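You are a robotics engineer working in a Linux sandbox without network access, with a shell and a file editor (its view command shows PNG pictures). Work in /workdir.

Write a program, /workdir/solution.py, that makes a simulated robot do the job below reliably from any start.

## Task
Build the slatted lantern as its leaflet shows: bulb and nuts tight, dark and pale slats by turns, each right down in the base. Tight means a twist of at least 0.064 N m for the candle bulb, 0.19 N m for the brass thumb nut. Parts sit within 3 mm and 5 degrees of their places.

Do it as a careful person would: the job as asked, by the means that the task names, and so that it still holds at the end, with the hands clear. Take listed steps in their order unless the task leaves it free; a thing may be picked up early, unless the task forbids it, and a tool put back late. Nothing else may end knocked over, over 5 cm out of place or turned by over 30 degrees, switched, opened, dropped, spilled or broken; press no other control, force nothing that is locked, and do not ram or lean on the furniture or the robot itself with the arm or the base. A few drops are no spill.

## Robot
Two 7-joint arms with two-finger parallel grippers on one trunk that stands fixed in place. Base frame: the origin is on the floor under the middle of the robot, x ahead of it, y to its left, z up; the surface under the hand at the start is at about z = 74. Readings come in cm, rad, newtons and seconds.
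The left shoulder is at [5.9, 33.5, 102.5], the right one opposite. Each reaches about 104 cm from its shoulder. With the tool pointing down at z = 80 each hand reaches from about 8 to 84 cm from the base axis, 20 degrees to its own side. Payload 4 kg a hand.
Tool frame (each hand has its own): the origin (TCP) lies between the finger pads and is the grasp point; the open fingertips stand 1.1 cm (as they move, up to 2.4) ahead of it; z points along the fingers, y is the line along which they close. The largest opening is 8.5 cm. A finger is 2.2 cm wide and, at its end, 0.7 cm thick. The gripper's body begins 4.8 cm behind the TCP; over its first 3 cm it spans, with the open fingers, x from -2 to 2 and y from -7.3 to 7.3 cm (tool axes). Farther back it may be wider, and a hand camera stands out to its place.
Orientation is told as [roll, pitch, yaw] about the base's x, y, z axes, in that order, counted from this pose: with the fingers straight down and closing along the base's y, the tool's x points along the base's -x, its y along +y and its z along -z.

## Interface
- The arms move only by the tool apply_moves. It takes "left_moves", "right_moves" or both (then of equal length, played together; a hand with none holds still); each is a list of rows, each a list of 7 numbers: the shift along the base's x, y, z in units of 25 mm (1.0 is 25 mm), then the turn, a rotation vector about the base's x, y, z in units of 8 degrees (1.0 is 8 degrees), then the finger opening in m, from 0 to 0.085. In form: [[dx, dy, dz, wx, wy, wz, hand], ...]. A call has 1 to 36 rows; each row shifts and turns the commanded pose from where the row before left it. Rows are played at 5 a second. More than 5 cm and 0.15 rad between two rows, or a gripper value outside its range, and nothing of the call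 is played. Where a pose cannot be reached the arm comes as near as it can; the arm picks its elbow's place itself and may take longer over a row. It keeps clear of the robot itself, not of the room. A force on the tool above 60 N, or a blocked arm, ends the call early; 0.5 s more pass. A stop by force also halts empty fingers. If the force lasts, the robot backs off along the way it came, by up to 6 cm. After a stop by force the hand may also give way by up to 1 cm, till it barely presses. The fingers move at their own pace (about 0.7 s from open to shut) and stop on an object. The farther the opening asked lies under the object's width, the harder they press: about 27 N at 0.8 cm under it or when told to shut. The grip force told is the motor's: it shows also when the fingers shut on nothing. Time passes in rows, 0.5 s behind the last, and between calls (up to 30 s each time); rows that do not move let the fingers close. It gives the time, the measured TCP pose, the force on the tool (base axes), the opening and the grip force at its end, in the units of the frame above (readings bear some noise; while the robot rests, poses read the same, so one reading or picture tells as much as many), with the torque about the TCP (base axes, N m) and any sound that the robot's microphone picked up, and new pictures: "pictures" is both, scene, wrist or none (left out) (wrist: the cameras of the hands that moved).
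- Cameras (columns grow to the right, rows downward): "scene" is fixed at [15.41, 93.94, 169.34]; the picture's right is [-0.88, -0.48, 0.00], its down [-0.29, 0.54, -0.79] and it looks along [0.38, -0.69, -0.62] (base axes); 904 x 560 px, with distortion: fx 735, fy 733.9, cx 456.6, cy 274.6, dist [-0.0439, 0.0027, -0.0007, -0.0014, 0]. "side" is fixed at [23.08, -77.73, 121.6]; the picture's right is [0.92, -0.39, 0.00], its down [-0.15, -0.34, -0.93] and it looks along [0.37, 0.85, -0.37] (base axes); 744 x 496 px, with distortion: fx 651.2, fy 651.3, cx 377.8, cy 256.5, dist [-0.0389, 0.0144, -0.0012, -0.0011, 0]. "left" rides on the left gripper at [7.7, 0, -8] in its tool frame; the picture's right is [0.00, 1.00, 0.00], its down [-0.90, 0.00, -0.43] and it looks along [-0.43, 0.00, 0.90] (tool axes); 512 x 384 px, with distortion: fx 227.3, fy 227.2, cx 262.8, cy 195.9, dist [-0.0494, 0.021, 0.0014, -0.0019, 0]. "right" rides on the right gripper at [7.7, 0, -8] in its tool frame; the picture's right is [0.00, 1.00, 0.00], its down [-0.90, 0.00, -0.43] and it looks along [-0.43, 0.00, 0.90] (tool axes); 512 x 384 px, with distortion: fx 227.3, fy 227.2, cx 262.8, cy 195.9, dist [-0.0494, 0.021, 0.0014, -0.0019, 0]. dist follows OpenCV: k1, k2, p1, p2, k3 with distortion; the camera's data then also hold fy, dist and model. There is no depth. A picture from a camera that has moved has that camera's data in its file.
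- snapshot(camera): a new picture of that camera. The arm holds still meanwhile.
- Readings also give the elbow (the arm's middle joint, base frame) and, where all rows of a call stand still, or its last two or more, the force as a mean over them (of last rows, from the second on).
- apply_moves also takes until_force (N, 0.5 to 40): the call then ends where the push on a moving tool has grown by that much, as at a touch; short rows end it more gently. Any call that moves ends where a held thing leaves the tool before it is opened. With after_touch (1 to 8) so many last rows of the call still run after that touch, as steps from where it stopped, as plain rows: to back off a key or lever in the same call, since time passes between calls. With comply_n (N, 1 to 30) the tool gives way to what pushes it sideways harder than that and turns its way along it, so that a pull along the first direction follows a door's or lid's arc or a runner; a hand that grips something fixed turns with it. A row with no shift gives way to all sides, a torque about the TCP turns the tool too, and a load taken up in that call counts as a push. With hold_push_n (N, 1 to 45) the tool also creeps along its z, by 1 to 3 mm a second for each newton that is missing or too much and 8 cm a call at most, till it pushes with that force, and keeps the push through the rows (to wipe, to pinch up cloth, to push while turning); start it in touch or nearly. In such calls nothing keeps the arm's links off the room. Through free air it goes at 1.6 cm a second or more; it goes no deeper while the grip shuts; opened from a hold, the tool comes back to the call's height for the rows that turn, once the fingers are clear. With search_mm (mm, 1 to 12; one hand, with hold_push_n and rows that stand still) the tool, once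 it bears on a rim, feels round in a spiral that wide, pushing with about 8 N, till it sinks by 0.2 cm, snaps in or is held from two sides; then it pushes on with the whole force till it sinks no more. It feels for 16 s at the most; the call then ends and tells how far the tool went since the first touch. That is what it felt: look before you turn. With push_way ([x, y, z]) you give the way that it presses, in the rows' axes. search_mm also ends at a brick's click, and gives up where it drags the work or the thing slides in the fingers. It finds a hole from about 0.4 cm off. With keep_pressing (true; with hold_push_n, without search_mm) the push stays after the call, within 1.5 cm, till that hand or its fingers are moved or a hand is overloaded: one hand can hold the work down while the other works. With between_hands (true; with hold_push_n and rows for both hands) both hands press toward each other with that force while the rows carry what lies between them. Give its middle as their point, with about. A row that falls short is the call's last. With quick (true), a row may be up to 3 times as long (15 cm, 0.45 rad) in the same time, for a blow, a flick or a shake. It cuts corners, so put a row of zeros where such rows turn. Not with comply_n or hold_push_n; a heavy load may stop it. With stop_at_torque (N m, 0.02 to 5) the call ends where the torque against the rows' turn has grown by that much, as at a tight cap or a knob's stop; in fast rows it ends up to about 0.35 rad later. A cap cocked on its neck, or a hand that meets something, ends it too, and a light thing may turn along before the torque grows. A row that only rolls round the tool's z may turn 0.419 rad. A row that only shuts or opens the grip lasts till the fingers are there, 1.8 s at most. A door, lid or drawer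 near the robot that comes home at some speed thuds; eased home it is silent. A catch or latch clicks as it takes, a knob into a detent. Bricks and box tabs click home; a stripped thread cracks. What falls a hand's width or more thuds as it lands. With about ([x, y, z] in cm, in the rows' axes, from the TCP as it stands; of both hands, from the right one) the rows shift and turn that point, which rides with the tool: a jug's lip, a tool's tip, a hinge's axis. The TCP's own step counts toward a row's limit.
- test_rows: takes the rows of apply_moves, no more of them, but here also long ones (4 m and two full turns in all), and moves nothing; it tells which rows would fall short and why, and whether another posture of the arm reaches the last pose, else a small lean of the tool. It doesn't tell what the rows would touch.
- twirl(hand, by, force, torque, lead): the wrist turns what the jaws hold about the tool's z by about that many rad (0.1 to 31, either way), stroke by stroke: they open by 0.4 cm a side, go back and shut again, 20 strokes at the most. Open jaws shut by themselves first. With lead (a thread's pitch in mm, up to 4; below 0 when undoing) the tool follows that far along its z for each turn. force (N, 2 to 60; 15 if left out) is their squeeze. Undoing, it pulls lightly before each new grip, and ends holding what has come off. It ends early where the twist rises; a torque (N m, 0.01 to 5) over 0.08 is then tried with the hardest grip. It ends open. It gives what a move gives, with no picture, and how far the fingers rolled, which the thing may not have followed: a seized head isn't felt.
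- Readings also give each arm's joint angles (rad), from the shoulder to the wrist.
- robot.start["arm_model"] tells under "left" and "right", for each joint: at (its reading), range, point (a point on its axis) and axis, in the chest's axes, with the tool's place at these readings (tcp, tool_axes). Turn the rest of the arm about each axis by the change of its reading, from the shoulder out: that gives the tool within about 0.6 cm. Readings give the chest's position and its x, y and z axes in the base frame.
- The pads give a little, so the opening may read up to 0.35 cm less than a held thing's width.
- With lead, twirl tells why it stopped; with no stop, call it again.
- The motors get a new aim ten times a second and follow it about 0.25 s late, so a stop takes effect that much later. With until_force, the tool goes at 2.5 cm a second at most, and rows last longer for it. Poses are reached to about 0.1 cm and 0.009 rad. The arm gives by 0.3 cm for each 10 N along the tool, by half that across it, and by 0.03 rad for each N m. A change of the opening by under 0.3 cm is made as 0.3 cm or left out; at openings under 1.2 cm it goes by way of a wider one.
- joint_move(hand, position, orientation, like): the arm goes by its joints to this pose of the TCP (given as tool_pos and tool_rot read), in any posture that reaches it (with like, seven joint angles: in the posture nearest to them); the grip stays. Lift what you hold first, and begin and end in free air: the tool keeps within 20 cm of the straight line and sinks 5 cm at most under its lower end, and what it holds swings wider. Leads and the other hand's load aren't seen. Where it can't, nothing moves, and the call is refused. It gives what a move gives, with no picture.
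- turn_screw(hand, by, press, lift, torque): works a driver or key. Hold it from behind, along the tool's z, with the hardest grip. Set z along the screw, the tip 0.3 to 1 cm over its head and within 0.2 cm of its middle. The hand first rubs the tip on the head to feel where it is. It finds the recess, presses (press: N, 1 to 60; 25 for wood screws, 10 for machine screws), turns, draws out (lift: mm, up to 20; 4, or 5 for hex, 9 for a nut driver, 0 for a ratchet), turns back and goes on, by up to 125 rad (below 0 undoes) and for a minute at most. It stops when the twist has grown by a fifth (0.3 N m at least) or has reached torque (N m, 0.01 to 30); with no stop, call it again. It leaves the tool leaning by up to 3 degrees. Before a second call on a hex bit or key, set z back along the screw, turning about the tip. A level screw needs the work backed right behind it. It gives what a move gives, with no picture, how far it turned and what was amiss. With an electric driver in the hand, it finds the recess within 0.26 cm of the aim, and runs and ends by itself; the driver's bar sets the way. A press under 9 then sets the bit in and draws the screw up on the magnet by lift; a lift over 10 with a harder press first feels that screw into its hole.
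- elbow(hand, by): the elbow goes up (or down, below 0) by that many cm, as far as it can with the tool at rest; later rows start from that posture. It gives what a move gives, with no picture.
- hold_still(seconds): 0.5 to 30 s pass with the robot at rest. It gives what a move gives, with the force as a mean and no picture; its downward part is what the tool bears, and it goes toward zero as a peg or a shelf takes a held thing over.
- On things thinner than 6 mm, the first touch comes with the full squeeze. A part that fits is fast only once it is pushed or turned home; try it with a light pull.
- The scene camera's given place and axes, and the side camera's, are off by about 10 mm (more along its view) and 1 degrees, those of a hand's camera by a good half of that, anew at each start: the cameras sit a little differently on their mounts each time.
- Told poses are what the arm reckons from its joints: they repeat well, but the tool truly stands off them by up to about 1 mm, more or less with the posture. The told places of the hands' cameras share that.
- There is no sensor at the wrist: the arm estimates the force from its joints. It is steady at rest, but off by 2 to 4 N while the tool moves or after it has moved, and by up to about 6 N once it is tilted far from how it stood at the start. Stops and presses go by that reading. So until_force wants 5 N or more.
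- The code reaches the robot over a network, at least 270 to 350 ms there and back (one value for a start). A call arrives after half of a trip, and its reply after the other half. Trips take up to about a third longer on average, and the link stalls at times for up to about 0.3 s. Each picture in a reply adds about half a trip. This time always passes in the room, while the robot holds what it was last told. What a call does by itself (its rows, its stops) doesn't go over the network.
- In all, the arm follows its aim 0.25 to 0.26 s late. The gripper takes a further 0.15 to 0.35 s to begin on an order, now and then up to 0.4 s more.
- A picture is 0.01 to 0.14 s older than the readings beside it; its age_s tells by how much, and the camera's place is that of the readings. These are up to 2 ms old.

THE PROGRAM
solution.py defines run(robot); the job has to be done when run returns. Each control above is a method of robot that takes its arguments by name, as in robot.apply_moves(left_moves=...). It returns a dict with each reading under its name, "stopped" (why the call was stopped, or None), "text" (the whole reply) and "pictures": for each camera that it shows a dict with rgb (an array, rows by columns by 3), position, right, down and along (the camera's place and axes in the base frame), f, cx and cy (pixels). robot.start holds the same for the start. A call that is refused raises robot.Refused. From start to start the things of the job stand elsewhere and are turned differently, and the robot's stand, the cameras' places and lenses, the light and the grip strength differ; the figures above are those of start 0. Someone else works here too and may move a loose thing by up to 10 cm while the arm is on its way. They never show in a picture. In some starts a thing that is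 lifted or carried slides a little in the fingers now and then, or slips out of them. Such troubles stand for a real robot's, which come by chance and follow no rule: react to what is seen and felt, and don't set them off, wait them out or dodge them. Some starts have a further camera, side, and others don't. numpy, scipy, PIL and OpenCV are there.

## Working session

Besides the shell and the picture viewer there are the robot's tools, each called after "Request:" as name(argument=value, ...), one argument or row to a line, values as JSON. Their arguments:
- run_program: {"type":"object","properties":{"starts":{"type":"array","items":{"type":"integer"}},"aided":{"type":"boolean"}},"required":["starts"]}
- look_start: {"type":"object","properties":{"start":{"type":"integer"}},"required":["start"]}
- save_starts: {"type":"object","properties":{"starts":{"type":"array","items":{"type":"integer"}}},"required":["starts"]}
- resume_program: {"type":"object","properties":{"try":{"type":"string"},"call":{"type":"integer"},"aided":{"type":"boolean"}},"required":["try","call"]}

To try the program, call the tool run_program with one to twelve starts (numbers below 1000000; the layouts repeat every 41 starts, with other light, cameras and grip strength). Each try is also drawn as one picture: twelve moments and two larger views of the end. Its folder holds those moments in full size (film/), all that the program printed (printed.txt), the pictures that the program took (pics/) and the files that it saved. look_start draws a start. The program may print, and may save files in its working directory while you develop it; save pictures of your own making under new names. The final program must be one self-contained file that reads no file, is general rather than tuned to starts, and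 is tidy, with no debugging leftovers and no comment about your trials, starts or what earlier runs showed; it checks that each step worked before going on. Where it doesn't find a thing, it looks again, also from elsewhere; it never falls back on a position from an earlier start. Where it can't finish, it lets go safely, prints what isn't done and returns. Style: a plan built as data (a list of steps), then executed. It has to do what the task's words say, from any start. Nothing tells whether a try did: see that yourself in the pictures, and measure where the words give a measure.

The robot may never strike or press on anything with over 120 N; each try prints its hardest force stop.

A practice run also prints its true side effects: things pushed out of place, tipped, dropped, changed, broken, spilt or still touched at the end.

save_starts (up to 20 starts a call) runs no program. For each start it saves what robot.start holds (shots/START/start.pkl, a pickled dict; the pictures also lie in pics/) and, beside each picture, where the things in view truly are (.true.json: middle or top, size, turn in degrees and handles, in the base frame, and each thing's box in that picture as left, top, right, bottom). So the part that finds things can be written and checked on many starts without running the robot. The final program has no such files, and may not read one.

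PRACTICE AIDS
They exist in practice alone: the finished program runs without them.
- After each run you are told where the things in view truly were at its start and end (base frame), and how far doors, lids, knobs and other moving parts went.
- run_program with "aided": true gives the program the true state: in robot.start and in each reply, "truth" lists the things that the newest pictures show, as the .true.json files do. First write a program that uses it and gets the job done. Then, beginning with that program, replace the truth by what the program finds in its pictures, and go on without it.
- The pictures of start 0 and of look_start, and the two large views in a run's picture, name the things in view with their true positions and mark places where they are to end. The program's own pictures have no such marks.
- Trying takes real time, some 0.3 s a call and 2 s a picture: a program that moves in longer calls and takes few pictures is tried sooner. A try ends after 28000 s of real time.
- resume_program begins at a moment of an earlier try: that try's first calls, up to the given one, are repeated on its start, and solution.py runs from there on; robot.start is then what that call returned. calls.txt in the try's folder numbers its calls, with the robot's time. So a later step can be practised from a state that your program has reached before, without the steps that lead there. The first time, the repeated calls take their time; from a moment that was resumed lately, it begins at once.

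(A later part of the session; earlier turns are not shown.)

```bash
cd /workdir/dev; cat src/c_kit.py src/d_plan.py
```

```text
# ----------------------------------------------------------------------------------------------
# The kit. A part's frame has its origin in the middle of its foot and z along its axis; the
# lantern's frame has its origin in the middle of the base's top face.
# ----------------------------------------------------------------------------------------------

PITCH = 5.8                                 # rods and slots stand this far from the middle
BASE_HEIGHT, SOCKET_TOP, ROD_TIP = 2.4, 3.0, 14.8
FRAME_FOOT, FRAME_TOP = 13.0, 14.0
MAT_THICKNESS = 1.0
QUARTERS = [turn(k * math.pi / 2 * Z) for k in range(4)]
CORNERS = [(q @ (PITCH, PITCH, 0))[:2] for q in QUARTERS]


# Colours against the mat's: the range of log lightness, of log red over blue and of log green over both.
MAT = ((-0.7, 0.3), (-0.12, 0.06), (-0.03, 0.03))
WOOD = ((-0.45, 0.45), (0.24, 0.46), (-0.022, 0.024))
BRASS = ((-0.9, 0.6), (0.25, 1.2), (0.06, 0.4))
BLACK = ((-1.4, -0.45), (-0.02, 0.17), (-0.07, 0.03))
WHITE = ((-0.7, 0.45), (0.08, 0.23), (-0.03, 0.012))
CREAM = ((-0.2, 0.55), (0.07, 0.34), (0.004, 0.055))
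DARK = ((-0.95, -0.22), (0.22, 0.5), (-0.1, -0.015))
PALE = ((-0.6, 0.3), (0.25, 0.48), (0.008, 0.06))


@dataclass(eq=False)
class Kind:
    name: str
    height: float
    solids: list
    colour: tuple
    holes: list = ()                        # their mouths, which look darker than the face round them
    spins: int = 24                         # turns about its axis that leave it the same
    tilts: tuple = (0,)                     # at which it may come to rest, in degrees
    raised: float = 0.4                     # how far above the mat it may be kept
    stand: list = ()                        # what it is kept on
    holds: list = ()                        # height of a grip, how far the fingertips pass it, and width
    leans: tuple = (0, 5, 10, 15, 20, 30, 45, -10, -20, -30, -45)
    side_holds: list = ()                   # for a part that does not stand as it should; the best first
    reversible: bool = False                # whether its ends are alike

    @lru_cache(None)
    def skin(self):
        return np.vstack([solid.skin(0.8) for solid in self.solids])

    @lru_cache(None)
    def core(self):
        """Points that show its colour from all sides."""
        bulk = max(solid.half.prod() for solid in self.solids)
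        inner = [Solid(solid.form, solid.place, np.maximum(solid.half - 0.6, 0.01)).skin(1.3)
                 for solid in self.solids if solid.half.prod() > 0.25 * bulk]
        return np.unique(np.round(np.vstack(inner) * 2) / 2, axis=0)


def mouths(radius, *heights):
    return [rod(radius, z, z) for z in heights]


def slot_mouth(x, y, z):
    return box((x - 0.38, x + 0.38), (y - 1.33, y + 1.33), (z, z))


def slot_mouths(z):
    return [slot_mouth(PITCH, y, z).at(pose(axes=q)) for q in QUARTERS for y in (-1.9, 1.9)]


SLAT_SHAPE = dict(height=17.7, solids=[box((-1.2, 1.2), (-0.25, 0.25), (0, 15.5)), box((-1.6, 1.6), (-0.25, 0.25), (15.5, 17.7))],
                  spins=2, tilts=(0, 90), holds=[(17.3, 0.9, 0.5), (17.5, 0.3, 0.5)], leans=(15, 25, 35, 45, 55, 59, 63, 67),
                  side_holds=[(h, 0.9, w) for h in (9.5, 11.5, 7.5, 5.5, 13.5, 3.5, 1.5) for w in (0.5, 2.4)] + [(16.6, 0.9, 3.2), (16.6, 0.9, 0.5)])
COLLAR = Kind("brass collar", 1.4, [rod(2.83, 0, 1.38, bore=2.62)], BRASS, mouths(1.35, 0.22), tilts=(0, 20, 180),
              holds=[(0.9, 0.75, 5.66)], side_holds=[(0.7, 1.0, 5.66), (0.7, 0.2, 5.66)])
BULB = Kind("candle bulb", 8.6, [rod(0.62, 0.1, 2.2), rod(1.72, 1.4, 8.6, form="egg")], CREAM, tilts=(0, 45, 82, 98),
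            holds=[(5.3, 1.1, 3.45)], leans=(0,),
            side_holds=[(5.0, 1.1, 3.45), (0.6, 0.5, 1.35), (5.0, 0.5, 3.45), (4.2, 0.5, 3.45), (5.8, 0.5, 3.45), (0.2, 0.4, 1.35),
                        (6.8, 0.5, 3.35), (3.2, 0.5, 3.35), (-0.3, 0.4, 1.35)])
SHADE = Kind("opal shade", 11.0, [rod(2.5, 0, 11)], WHITE, mouths(2.22, 0, 11), tilts=(0, 90), reversible=True,
             holds=[(9.8, 1.2, 5.0)], side_holds=[(h, 1.1, 5.0) for h in (4.5, 3, 1.3)])
SLEEVE = Kind("corner sleeve", 13.0, [rod(0.79, 0, 13)], BLACK, mouths(0.38, 0, 13), tilts=(0, 90), reversible=True, stand=[rod(0.4, 0, 3.5)],
              holds=[(11.8, 1.2, 1.55)], leans=(0, 10, 20, 30, 40, 50), side_holds=[(h, 1.0, 1.55) for h in (6.5, 5, 3.5, 2, 0.7)])
FRAME = Kind("top frame", 1.0, [box((4, 7.5), (-7.5, 4), (0, 1)).at(pose(axes=q)) for q in QUARTERS], WOOD,
             slot_mouths(1) + [rod(0.38, 1, 1, x, y) for x, y in CORNERS], spins=4, raised=1.5,
             stand=[box((4.8, 6.8), (-8.8, 8.8), (-1.2, 0)).at(pose(axes=q)) for q in QUARTERS],
             holds=[(0.5, 1.0, 3.5), (0.6, 0.4, 3.5)], leans=(0, 10, 20, 30, -10, -20, -30), side_holds=[(0.5, 1.0, 3.5)])
NUT = Kind("thumb nut", 1.6, [rod(0.58, 0, 0.5), rod(1.18, 0.5, 1.6)], BRASS, mouths(0.32, 0, 1.6), tilts=(0, 38, 90, 140, 180),
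           holds=[(1.05, 0.7, 2.4)], side_holds=[(1.05, 0.7, 2.4), (1.05, 0.2, 2.4)])
DARK_SLAT = Kind("dark slat", colour=DARK, **SLAT_SHAPE)
PALE_SLAT = Kind("pale slat", colour=PALE, **SLAT_SHAPE)
SLATS = (DARK_SLAT, PALE_SLAT)
KIT = {FRAME: 1, SLEEVE: 4, DARK_SLAT: 4, PALE_SLAT: 4, SHADE: 1, COLLAR: 1, BULB: 1, NUT: 4}
BASE = Kind("base", 0.0, [box((-7.5, 7.5), (-7.5, 7.5), (-BASE_HEIGHT, 0)), rod(1.2, 0, SOCKET_TOP)]
            + [rod(0.3, 0, ROD_TIP, x, y) for x, y in CORNERS], WOOD, slot_mouths(0) + mouths(0.73, SOCKET_TOP), spins=4)
RACK = Kind("slat rack", 3.25, [box((-10, 10), (-2.2, 2.2), (0, 3.25))], WOOD, spins=2)
RACK_SLOTS = [pose((x, 0, 0.4), QUARTERS[1]) for x in (-7.5, -2.5, 2.5, 7.5)]
HOLDER = Kind("bulb holder", 2.2, [box((-2, 2), (-2, 2), (0, 2.2))], WOOD, mouths(0.7, 2.2), spins=4)
FINGERS = Kind("open fingers", 0.0, [solid for s in (-1, 1) for solid in (
    box((-1.08, 0.85), (s * 4.25, s * 4.4), (-2.7, 1.0)), box((0, 1.08), (s * 4.415, s * 4.91), (-2.7, 0.7)))], WOOD)
CLEATS = [box((7.5, 8.7), (-4.2, 4.2), (-BASE_HEIGHT, -1.2)).at(pose(axes=q)) for q in QUARTERS]


@dataclass(eq=False)
class Part:
    kind: Kind
    place: np.ndarray
    merit: float = 1.0                      # how well the pictures agreed with it
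    seat: np.ndarray = None                 # where it belongs, once it is there for good

    def solids(self):
        return [solid.at(self.place) for solid in self.kind.solids]

    def middle(self):
        return carry(self.place, (0, 0, self.kind.height / 2))


@dataclass
class Hold:
    """A part in a hand, with its pose in the tool's frame."""
    part: Part
    offset: np.ndarray
    width: float
    interim: bool = False                   # whether the other hand is to take it over


@dataclass
class Bench:
    """All that is known about the things on the table."""
    floor: float = 75.0                     # the mat's top; the table is at about 74
    lantern: np.ndarray = None
    mat: Solid = None
    area: tuple = None                      # where loose parts are looked for
    surroundings: list = field(default_factory=list)
    fixtures: list = field(default_factory=list)
    parts: list = field(default_factory=list)

    def things(self, *without):
        """The solids that stand on the mat."""
        cleats = [] if self.lantern is None else [solid.at(self.lantern) for solid in CLEATS]
        return cleats + [solid for part in self.fixtures + self.parts if part not in without for solid in part.solids()]

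    def solids(self, *without):
        return [self.mat, *self.surroundings, *self.things(*without)]

    def all(self, kind):
        return [part for part in self.fixtures + self.parts if part.kind is kind]

    def fitted(self, *kinds):
        return [part for part in self.parts if part.kind in kinds and part.seat is not None]

    def loose(self, *kinds):
        return [part for part in self.parts if part.kind in kinds and part.seat is None]

    def surrounds(self, part):
        """Whether a part is on or in the lantern."""
        return np.abs(carry(inverse(self.lantern), part.middle())[:2]).max() < 7.5

    def ceiling(self):
        """The height above which the way is free."""
        return self.floor + 20.0


# ----------------------------------------------------------------------------------------------
# Choosing grips and ways
# ----------------------------------------------------------------------------------------------

RELEASE_PLAY = 0.9                          # how much wider the fingers open to let a part go
MEETING, APPROACH = (50.0, 0.0, 106.0), 7.0  # where the hands pass a part on, and their straight way to it
ALL_WAYS = (X, Y, Z, -X, -Y, -Z)


def grip_pose(kind, hold, lean, flush=(-Z,)):
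    """The tool's pose in a part's frame; toward some ways the fingertips stay clear of what the part rests on."""
    height, depth, width = hold
    axes = facing(math.pi / 2 * (kind in SLATS and width > 1), lean)
    tip = height * Z + depth * axes[:, 2]
    for way in flush:
        if way @ axes[:, 2] > 0.55:
            tip -= way * max(tip @ way + 1.1 * abs(way @ axes[:, 0]) + 0.15 - (kind.skin() @ way).max(), 0)
    return pose(tip - fingertip(width) * axes[:, 2], axes)


@lru_cache(None)
def grips(kind, leans=None):
    """The ways to hold a kind of part: a cost, the tool's pose in the part's frame and the width.

    These are the usual grips, or else the side holds at some leans in degrees."""
    if leans is None:
        ways = [(0.6 * rank + 0.5 * abs(lean * DEG) + 0.6 * (lean < 0), hold, lean, () if kind.stand else (-Z,))
                for (rank, hold), lean in product(enumerate(kind.holds), kind.leans)]
    else:
        ways = [(0.1 * rank + 0.3 * bool(flush), hold, lean, flush)
                for (rank, hold), lean, flush in product(enumerate(kind.side_holds), leans, ((), ALL_WAYS))]
    found = {}
    for (cost, hold, lean, flush), side in product(ways, (-5.75, 5.75) if kind is FRAME else (0,)):
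        grip = shifted(grip_pose(kind, hold, lean * DEG, flush), side * Y)
        if leans is None or room_along([grip], hold[2], kind.solids, cap=0.1) > -0.2:
            found.setdefault(grip.round(3).tobytes(), (cost, grip, hold[2]))
    return list(found.values())


def makeshift_grips(kind):
    return grips(kind, tuple(range(-165, 181, 15)))


def end_for_end(kind, place):
    return place @ pose(kind.height * Z, DOWN)


def spins(kind, place):
    """The poses in which a part is the same as at a place; one of them has its y axis level."""
    if kind.spins > 4:
        axis = place[:3, 2]
        side = unit(np.cross(Z, axis)) if abs(axis[2]) < math.cos(3 * DEG) else unit(np.cross(axis, X))
        place = pose(place[:3, 3], np.column_stack([np.cross(side, axis), side, axis]))
    return [end @ pose(axes=turn(2 * math.pi * k / kind.spins * Z))
            for end in [place, end_for_end(kind, place)][:1 + kind.reversible] for k in range(kind.spins)]


def twin(kind, place, like):
    """Of the poses in which a part is the same as at a place, the one that is turned most like another."""
    if kind.reversible and place[:3, 2] @ like[:3, 2] < 0:
        place = end_for_end(kind, place)
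    if kind.spins > 4:
        return pose(place[:3, 3], turn_between(like[:3, 2], place[:3, 2]) @ like[:3, :3])
    return min(spins(kind, place), key=lambda p: gap_between(p, like)[1])


def room_along(path, opening, solids, held=None, cap=1.5):
    """The least room that the hand, and what it holds, has along a path."""
    points, margins = hand_skin(round(opening, 1))
    if held is not None:
        load = carry(held.offset, held.part.kind.skin())
        points, margins = np.vstack([points, load]), np.concatenate([margins, np.full(len(load), 0.1)])
    least = cap
    for first in range(0, len(path), 4):
        least = min(least, clearance(np.array([carry(p, points) for p in path[first:first + 4]]), margins, solids, cap))
        if least < -0.5:
            break
    return least


def room_between(arm, tools, other, other_tool):
    """The least room between one arm at some poses and the other at one."""
    points = np.vstack([carry(other_tool, hand_skin(WIDEST)[0][::2]), other.forearm(other_tool).skin(4)])
    return clearance(points, 0.5, [solid for tool in tools for solid in arm.solids(tool)], 4)


def rise_needed(tool, ceiling, held=None):
    lowest = carry(tool, hand_skin(WIDEST / 2)[0])[:, 2].min()
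    if held is not None:
        lowest = min(lowest, carry(tool @ held.offset, held.part.kind.skin())[:, 2].min())
    return max(ceiling - lowest, 0.0)


def column(arm, foot, straight, rise, step=2.0):
    """Poses from a pose upward: upright as far as straight, then leaning as the reach demands."""
    rise = max(rise, straight)
    heights = np.unique(np.concatenate([np.linspace(0, straight, math.ceil(straight / step) + 1),
                                        np.linspace(straight, rise, math.ceil((rise - straight) / step) + 1)]))
    return [shifted(foot, h * Z) if h <= straight else arm.within_reach(shifted(foot, h * Z)) for h in heights]


def column_cost(arm, bench, foot, straight, opening, held, bound, leeway):
    """What it costs to come down onto a pose and to leave it again; infinite where it cannot be done."""
    if foot[2, 2] > -0.3:
        return math.inf
    strain = max(arm.strain(foot), arm.strain(shifted(foot, straight * Z)))
    cost = 1.5 * strain ** 2 + 0.1 * abs(arm.wrist_joints(foot)[1] - 2.0) + 0.08 * max(-arm.sign * foot[1, 3] - 5, 0)
    if strain > 1 + leeway or cost >= bound:
        return math.inf
    solids = bench.solids(held.part)
    if room_along([foot], opening, solids, cap=0.1) < -leeway:
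        return math.inf
    underside = carry(foot @ held.offset, held.part.kind.skin())[:, 2].min()
    tall = [solid for solid in solids if solid.extent()[1][2] > underside + 0.4]
    path = column(arm, foot, straight, rise_needed(foot, bench.ceiling(), held))
    cost += 0.3 * max(arm.strain(p) for p in path[::3]) ** 2 + gap_between(path[0], path[-1])[1]
    free = [p for p in path if p[2, 3] - foot[2, 3] > straight + 0.01]
    room = min(room_along(path, opening, tall), room_along(free, opening, tall, held) + 0.5 * held.interim)
    return math.inf if room < -leeway else cost + 0.6 * (1.5 - room) ** 2


def best_column(arm, bench, held, place, straight, opening, bound=math.inf, leeway=0.0):
    """The cost and the tool's pose of the cheapest way to have a held part at a place; no pose where there is none."""
    best = bound, None
    tools = [p @ inverse(held.offset) for p in spins(held.part.kind, place)]
    for tool in sorted((tool for tool in tools if tool[2, 2] < -0.3), key=arm.strain):
        cost = column_cost(arm, bench, tool, straight, opening, held, best[0], leeway)
        if cost < best[0]:
            best = cost, tool
    return best


@dataclass
class Transfer:
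    """How a part gets from where it lies to a place."""
    arm: Arm
    held: Hold
    pick: np.ndarray
    opening: float
    cost: float


def draw_out(bench, part):
    """How far a part is lifted straight up from where it rests."""
    if tilt(part.place) > 15 * DEG:
        return 0.8
    if bench.surrounds(part):
        return max(bench.lantern[2, 3] + ROD_TIP + 0.3 - part.place[2, 3], 0.8)
    return 3.6 if part.kind in (SLEEVE, *SLATS) else 2.2 if part.kind in (BULB, FRAME) else 0.8


def openings(width):
    """How wide the fingers may open to go round a part, and what that costs."""
    return (min(width + 1.8, WIDEST), 0.0), (width + 0.7, 0.5)


def best_transfer(arms, bench, parts, place, straight, choice):
    """The cheapest way to take one of the parts to a place with one of some grips, or None."""
    best, kind = None, parts[0].kind
    for arm, (cost, grip, width) in product(arms, choice):
        bound = best.cost if best else math.inf
        holds = [Hold(part, inverse(grip), width) for part in parts]
        if not any((p @ grip)[2, 2] < -0.3 for part in parts for p in spins(kind, part.place)):
            continue
        more, put = best_column(arm, bench, holds[0], place, straight, width + RELEASE_PLAY, bound - cost)
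        for held, (opening, extra) in product(holds, openings(width)) if put is not None else ():
            spent = cost + more + extra
            last, pick = best_column(arm, bench, held, held.part.place, draw_out(bench, held.part), opening, bound - spent)
            if pick is not None:
                bound = spent + last
                best = Transfer(arm, held, pick, opening, bound)
    return best


def placing_grips(arm, bench, part, place, straight):
    """The usual grips with which an arm can put a part at a place, with what that costs."""
    found = [(cost, grip, width, *best_column(arm, bench, Hold(part, inverse(grip), width), place, straight, width + RELEASE_PLAY))
             for cost, grip, width in grips(part.kind)]
    return [(cost + more, grip, width) for cost, grip, width, more, tool in found if tool is not None]


def best_pick(handicaps, bench, part):
    """The cheapest way for one of some arms to get hold of a part anyhow, or None."""
    best, options = None, []
    for place, (cost, grip, width) in product(spins(part.kind, part.place), makeshift_grips(part.kind)):
        tool = place @ grip
        if tool[2, 2] < -0.45:
            cost += 0.8 * math.acos(min(-tool[2, 2], 1)) + 1.5 * abs(tool[2, 1])
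            options += [(cost + handicap + extra, arm, tool, Hold(part, inverse(grip), width, True), opening)
                        for (arm, handicap), (opening, extra) in product(handicaps.items(), openings(width))]
    for least, arm, tool, held, opening in sorted(options, key=lambda option: option[0]):
        bound = best.cost if best else math.inf
        if least >= bound:
            break
        cost = least + column_cost(arm, bench, tool, draw_out(bench, part), opening, held, bound - least, 0.0)
        if cost < bound:
            best = Transfer(arm, held, tool, opening, cost)
    return best


def best_handover(giver, taker, bench, choice):
    """The poses of both hands at which the taker gets one of some grips on the giver's part, and its hold; or None."""
    held, part, fits = giver.held, giver.held.part, []
    hand = [solid for solid, _ in hand_solids(round(held.width + RELEASE_PLAY, 1))]
    for (cost, grip, width), place in product(choice, spins(part.kind, held.offset)):
        tool = place @ grip
        apart = [tool] + [p for d in (2, 4, APPROACH) for p in (tool @ pose(-d * Z), shifted(tool, d * Z))]
        room = room_along(apart, width + RELEASE_PLAY, hand)
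        if room > 0.15:
            fits.append((cost + (1.5 - room) ** 2, tool, Hold(part, inverse(grip), width)))
    middle = carry(held.offset, part.kind.height / 2 * Z)
    poses = [pose(MEETING, facing(-giver.sign * yaw * DEG, lean * DEG) @ turn(roll * DEG * Z)) @ pose(-middle)
             for yaw, lean, roll in product(range(30, 121, 30), (30, 50, 70, 90), range(0, 360, 30))]
    poses = [(strain, p) for strain, p in ((giver.strain(p), p) for p in poses) if strain < 0.8]
    options = []
    for (cost, tool, hold), (strain, given) in product(sorted(fits, key=lambda fit: fit[0])[:16], poses):
        taken = given @ tool
        strain = max(strain, taker.strain(taken)) if taken[2, 2] < 0.05 else math.inf
        if strain < 0.8:
            options.append((cost + 2 * strain + (1 + taken[2, 2]) ** 2 + (1 + given[2, 2]) ** 2, given, taken, hold))
    for _, given, taken, hold in sorted(options, key=lambda option: option[0]):
        ends = [(giver, given), (taker, taken), (giver, given @ pose(-APPROACH * Z)), (taker, taken @ pose(-APPROACH * Z))]
        forearms = clearance(giver.forearm(given).skin(3), 0, taker.solids(taken), 4), clearance(taker.forearm(taken).skin(3), 0, giver.solids(given), 4)
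        if min(forearms) > 3 and all(arm.strain(tool) < 0.9 and room_along([tool], WIDEST, bench.solids(part)) > 1 for arm, tool in ends):
            return given, taken, hold
    return None


def best_stroke(arms, bench, nut):
    """The arm, and its poses from the first to the last, that turn a nut clockwise the farthest in one grip."""
    best = None, []
    solids, width = bench.solids(nut), NUT.holds[0][2]
    for lean, arm in product((0, 10, 15, 20, 25, 30, -15, -20, -25, -30), arms):
        grip = grip_pose(NUT, NUT.holds[0], lean * DEG)
        tools = [pose(nut.place[:3, 3], turn(-15 * k * DEG * Z)) @ grip for k in range(24)]
        rolls = [arm.wrist_joints(tool)[1] for tool in tools]
        easy = [arm.strain(tool) < 0.95 and roll < 3.0 for tool, roll in zip(tools, rolls)]
        if sum(easy) > len(best[1]):
            free = [ok and room_along([tool], width + RELEASE_PLAY, solids, cap=0.1) >= 0 for ok, tool in zip(easy, tools)]
            for first in range(24):
                run = list(takewhile(lambda k: free[k] and (k == first or abs(rolls[k] - rolls[k - 1]) < 1),
                                     ((first + n) % 24 for n in range(24))))
                steps = (len(run) - 1) // 3 * 3
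                if steps + 1 > max(len(best[1]), 1):
                    best = arm, [tools[k] for k in run[(len(run) - steps - 1) // 2:][:steps + 1]]
    return best


def openness(bench, points, *without):
    """How free some points on the mat are from its edges and from things, tall ones above all."""
    rooms = [solid.distance(points) - 0.1 * (solid.extent()[1][2] - bench.floor) for solid in bench.things(*without)]
    return np.min(rooms + [(bench.mat.half - np.abs(carry(inverse(bench.mat.place), points)))[:, :2].min(1) - 1], 0)


def best_shove(arms, bench, part):
    """The arm and the path on which its shut fingers push a part into the open; no arm where there is none."""
    skin, axis = carry(part.place, part.kind.skin()), part.place[:3, 2] * (1, 1, 0)
    ways = [way for way in (turn(k * 15 * DEG * Z) @ X for k in range(24)) if length(np.cross(way, axis)) < 0.45]
    options, solids = [], bench.solids(part)
    for way, distance in product(ways, range(3, 14)):
        snug = clearance(np.array([skin + step * way for step in range(1, distance + 1)]), 0, bench.things(part), 0.1)
        gain = np.diff(openness(bench, part.middle() + np.outer((0, distance), way), part))[0]
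        if snug > -0.5 and gain > 0.8:
            options.append((min(gain, 3) + 2 * snug - 0.1 * distance - length(np.cross(way, axis)), way, distance))
    for _, way, distance in sorted(options, key=lambda option: -option[0])[:25]:
        rear = skin[np.argmin(skin @ way)]
        best = 0.0, None, None
        for arm, yaw, lean in product(arms, range(0, 360, 30), (0, 12, 25)):
            axes = facing(yaw * DEG, lean * DEG)
            start = pose((*(rear - 2.2 * way)[:2], max(rear[2] - 0.6, bench.floor + 0.7)) - fingertip(0) * axes[:, 2], axes)
            path = line(start, shifted(start, (distance + 1.3) * way), 0.3)
            if max(arm.strain(start), arm.strain(path[-1])) < 0.9 and room_along([start], 0, part.solids()) > 0.1:
                ends = [p for end in (start, path[-1]) for p in column(arm, end, 1.0, rise_needed(end, bench.ceiling()))]
                worth = room_along(path[::3] + ends, 0, solids) / (1 + abs(way @ axes[:, 0]) + max(-arm.sign * start[1, 3], 0) / 10)
                if worth > best[0]:
                    best = worth, arm, [start] + path
        if best[1]:
            return best[1:]
    return None, None


def route(arm, goal, bench, other):
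    """A path from where the arm stands to a pose that keeps clear of the things and of the other arm, or None."""
    start, best, opening = arm.tool, (0.0, None), max(arm.grip, arm.opening)
    solids = bench.solids(arm.held and arm.held.part)

    def raised(p, extra):
        return arm.within_reach(shifted(p, rise_needed(p, bench.ceiling() + extra, arm.held) * Z))

    def drawn_in(p):
        return arm.within_reach(shifted(p, (arm.shoulder + (42, 0, 0) - p[:3, 3]) * (1, 0.5, 0)))

    def room(path):
        apart = room_between(arm, path[::3], other, other.tool)
        return min(room_along(path, opening, solids, arm.held), room_along(path, opening, other.solids(), arm.held, 3) / 2, apart / 2)

    high, back = (raised(start, 3), raised(goal, 3)), arm.within_reach(start @ pose(-7 * Z))
    aside = [arm.within_reach(shifted(p, 12 * arm.sign * Y)) for p in high]
    enough = min(1.2, room([start]), room([goal])) - 0.05
    for stops in ([], [raised(start, 0), raised(goal, 0)], high, [aside[0], aside[1], high[1]], [aside[0], aside[1]],
                  [high[0], drawn_in(high[0]), drawn_in(high[1]), high[1]], [raised(start, 9), raised(goal, 9)],
                  [back, drawn_in(high[0]), drawn_in(high[1]), high[1]], [drawn_in(start), drawn_in(high[0]), drawn_in(high[1]), high[1]]):
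        stops = [start, *(stop for stop in stops if max(gap_between(stop, start)) > 1e-4), goal]
        legs = [arm.sweep(a, b) for a, b in zip(stops, stops[1:]) if max(gap_between(a, b)) > 1e-4]
        if any(leg is None for leg in legs):
            continue
        path = [p for leg in legs for p in leg] or [goal]
        if min(arm.stretch(p) for p in path) < NEAR_REACH - 1:
            continue
        least = room([p for a, b in zip([start] + path, path) for p in line(a, b, 1.6, 0.1)])
        if least >= enough:
            return path
        if least > best[0]:
            best = least, path
    return best[1]


def best_lookout(arm, bench, worker, tools, held):
    """The pose from which the idle hand best sees a part that the other holds at some poses."""
    kind, solids = held.part.kind, bench.solids(held.part)
    places = [tool @ held.offset for tool in (tools[0], tools[-1])]
    target = np.mean([carry(place, (0, 0, 0.3 * kind.height)) for place in places], 0)
    scenes = [(carry(place, kind.core()), worker.solids(tool, held.width) + bench.things(held.part))
              for place, tool in zip(places, (tools[0], tools[-1]))]

    def worth(tool):
        eye, along = (tool @ CAMERA_MOUNT)[:3, [3, 2]].T
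        sight = unit(target - eye)
        if arm.strain(tool) > 0.9 or angle_between(sight, along) > 22 * DEG or length(target - eye) > 34:
            return 0.0
        shares = [1 - np.any([solid.blocks(eye, points, -0.1) for solid in screens], 0).mean() for points, screens in scenes]
        return (0.1 + 0.3 * shares[0] + 0.6 * shares[1]) * (0.4 + min(abs(sight @ tools[0][:3, 1]), 0.7)) * (2 - length(target - eye) / 60)

    options = [(1.25 * worth(arm.tool), arm.tool)]
    for yaw, lean, distance in product(range(0, 360, 15), (20, 35), (24, 30)):
        camera = pose(axes=facing(yaw * DEG, lean * DEG)) @ CAMERA_MOUNT
        tool = pose(target - distance * camera[:3, 2], camera[:3, :3]) @ inverse(CAMERA_MOUNT)
        options.append((worth(tool) * (1 - 0.15 * arm.strain(tool) - 0.02 * abs(arm.wrist_joints(tool)[1] - arm.joints[6])), tool))
    for value, tool in sorted(options, key=lambda option: -option[0]):
        if value > 0 and room_along([tool], WIDEST, solids) > 1.2 and room_between(worker, tools[::3] + tools[-1:], arm, tool) > 2.5:
            return tool
    return None
```

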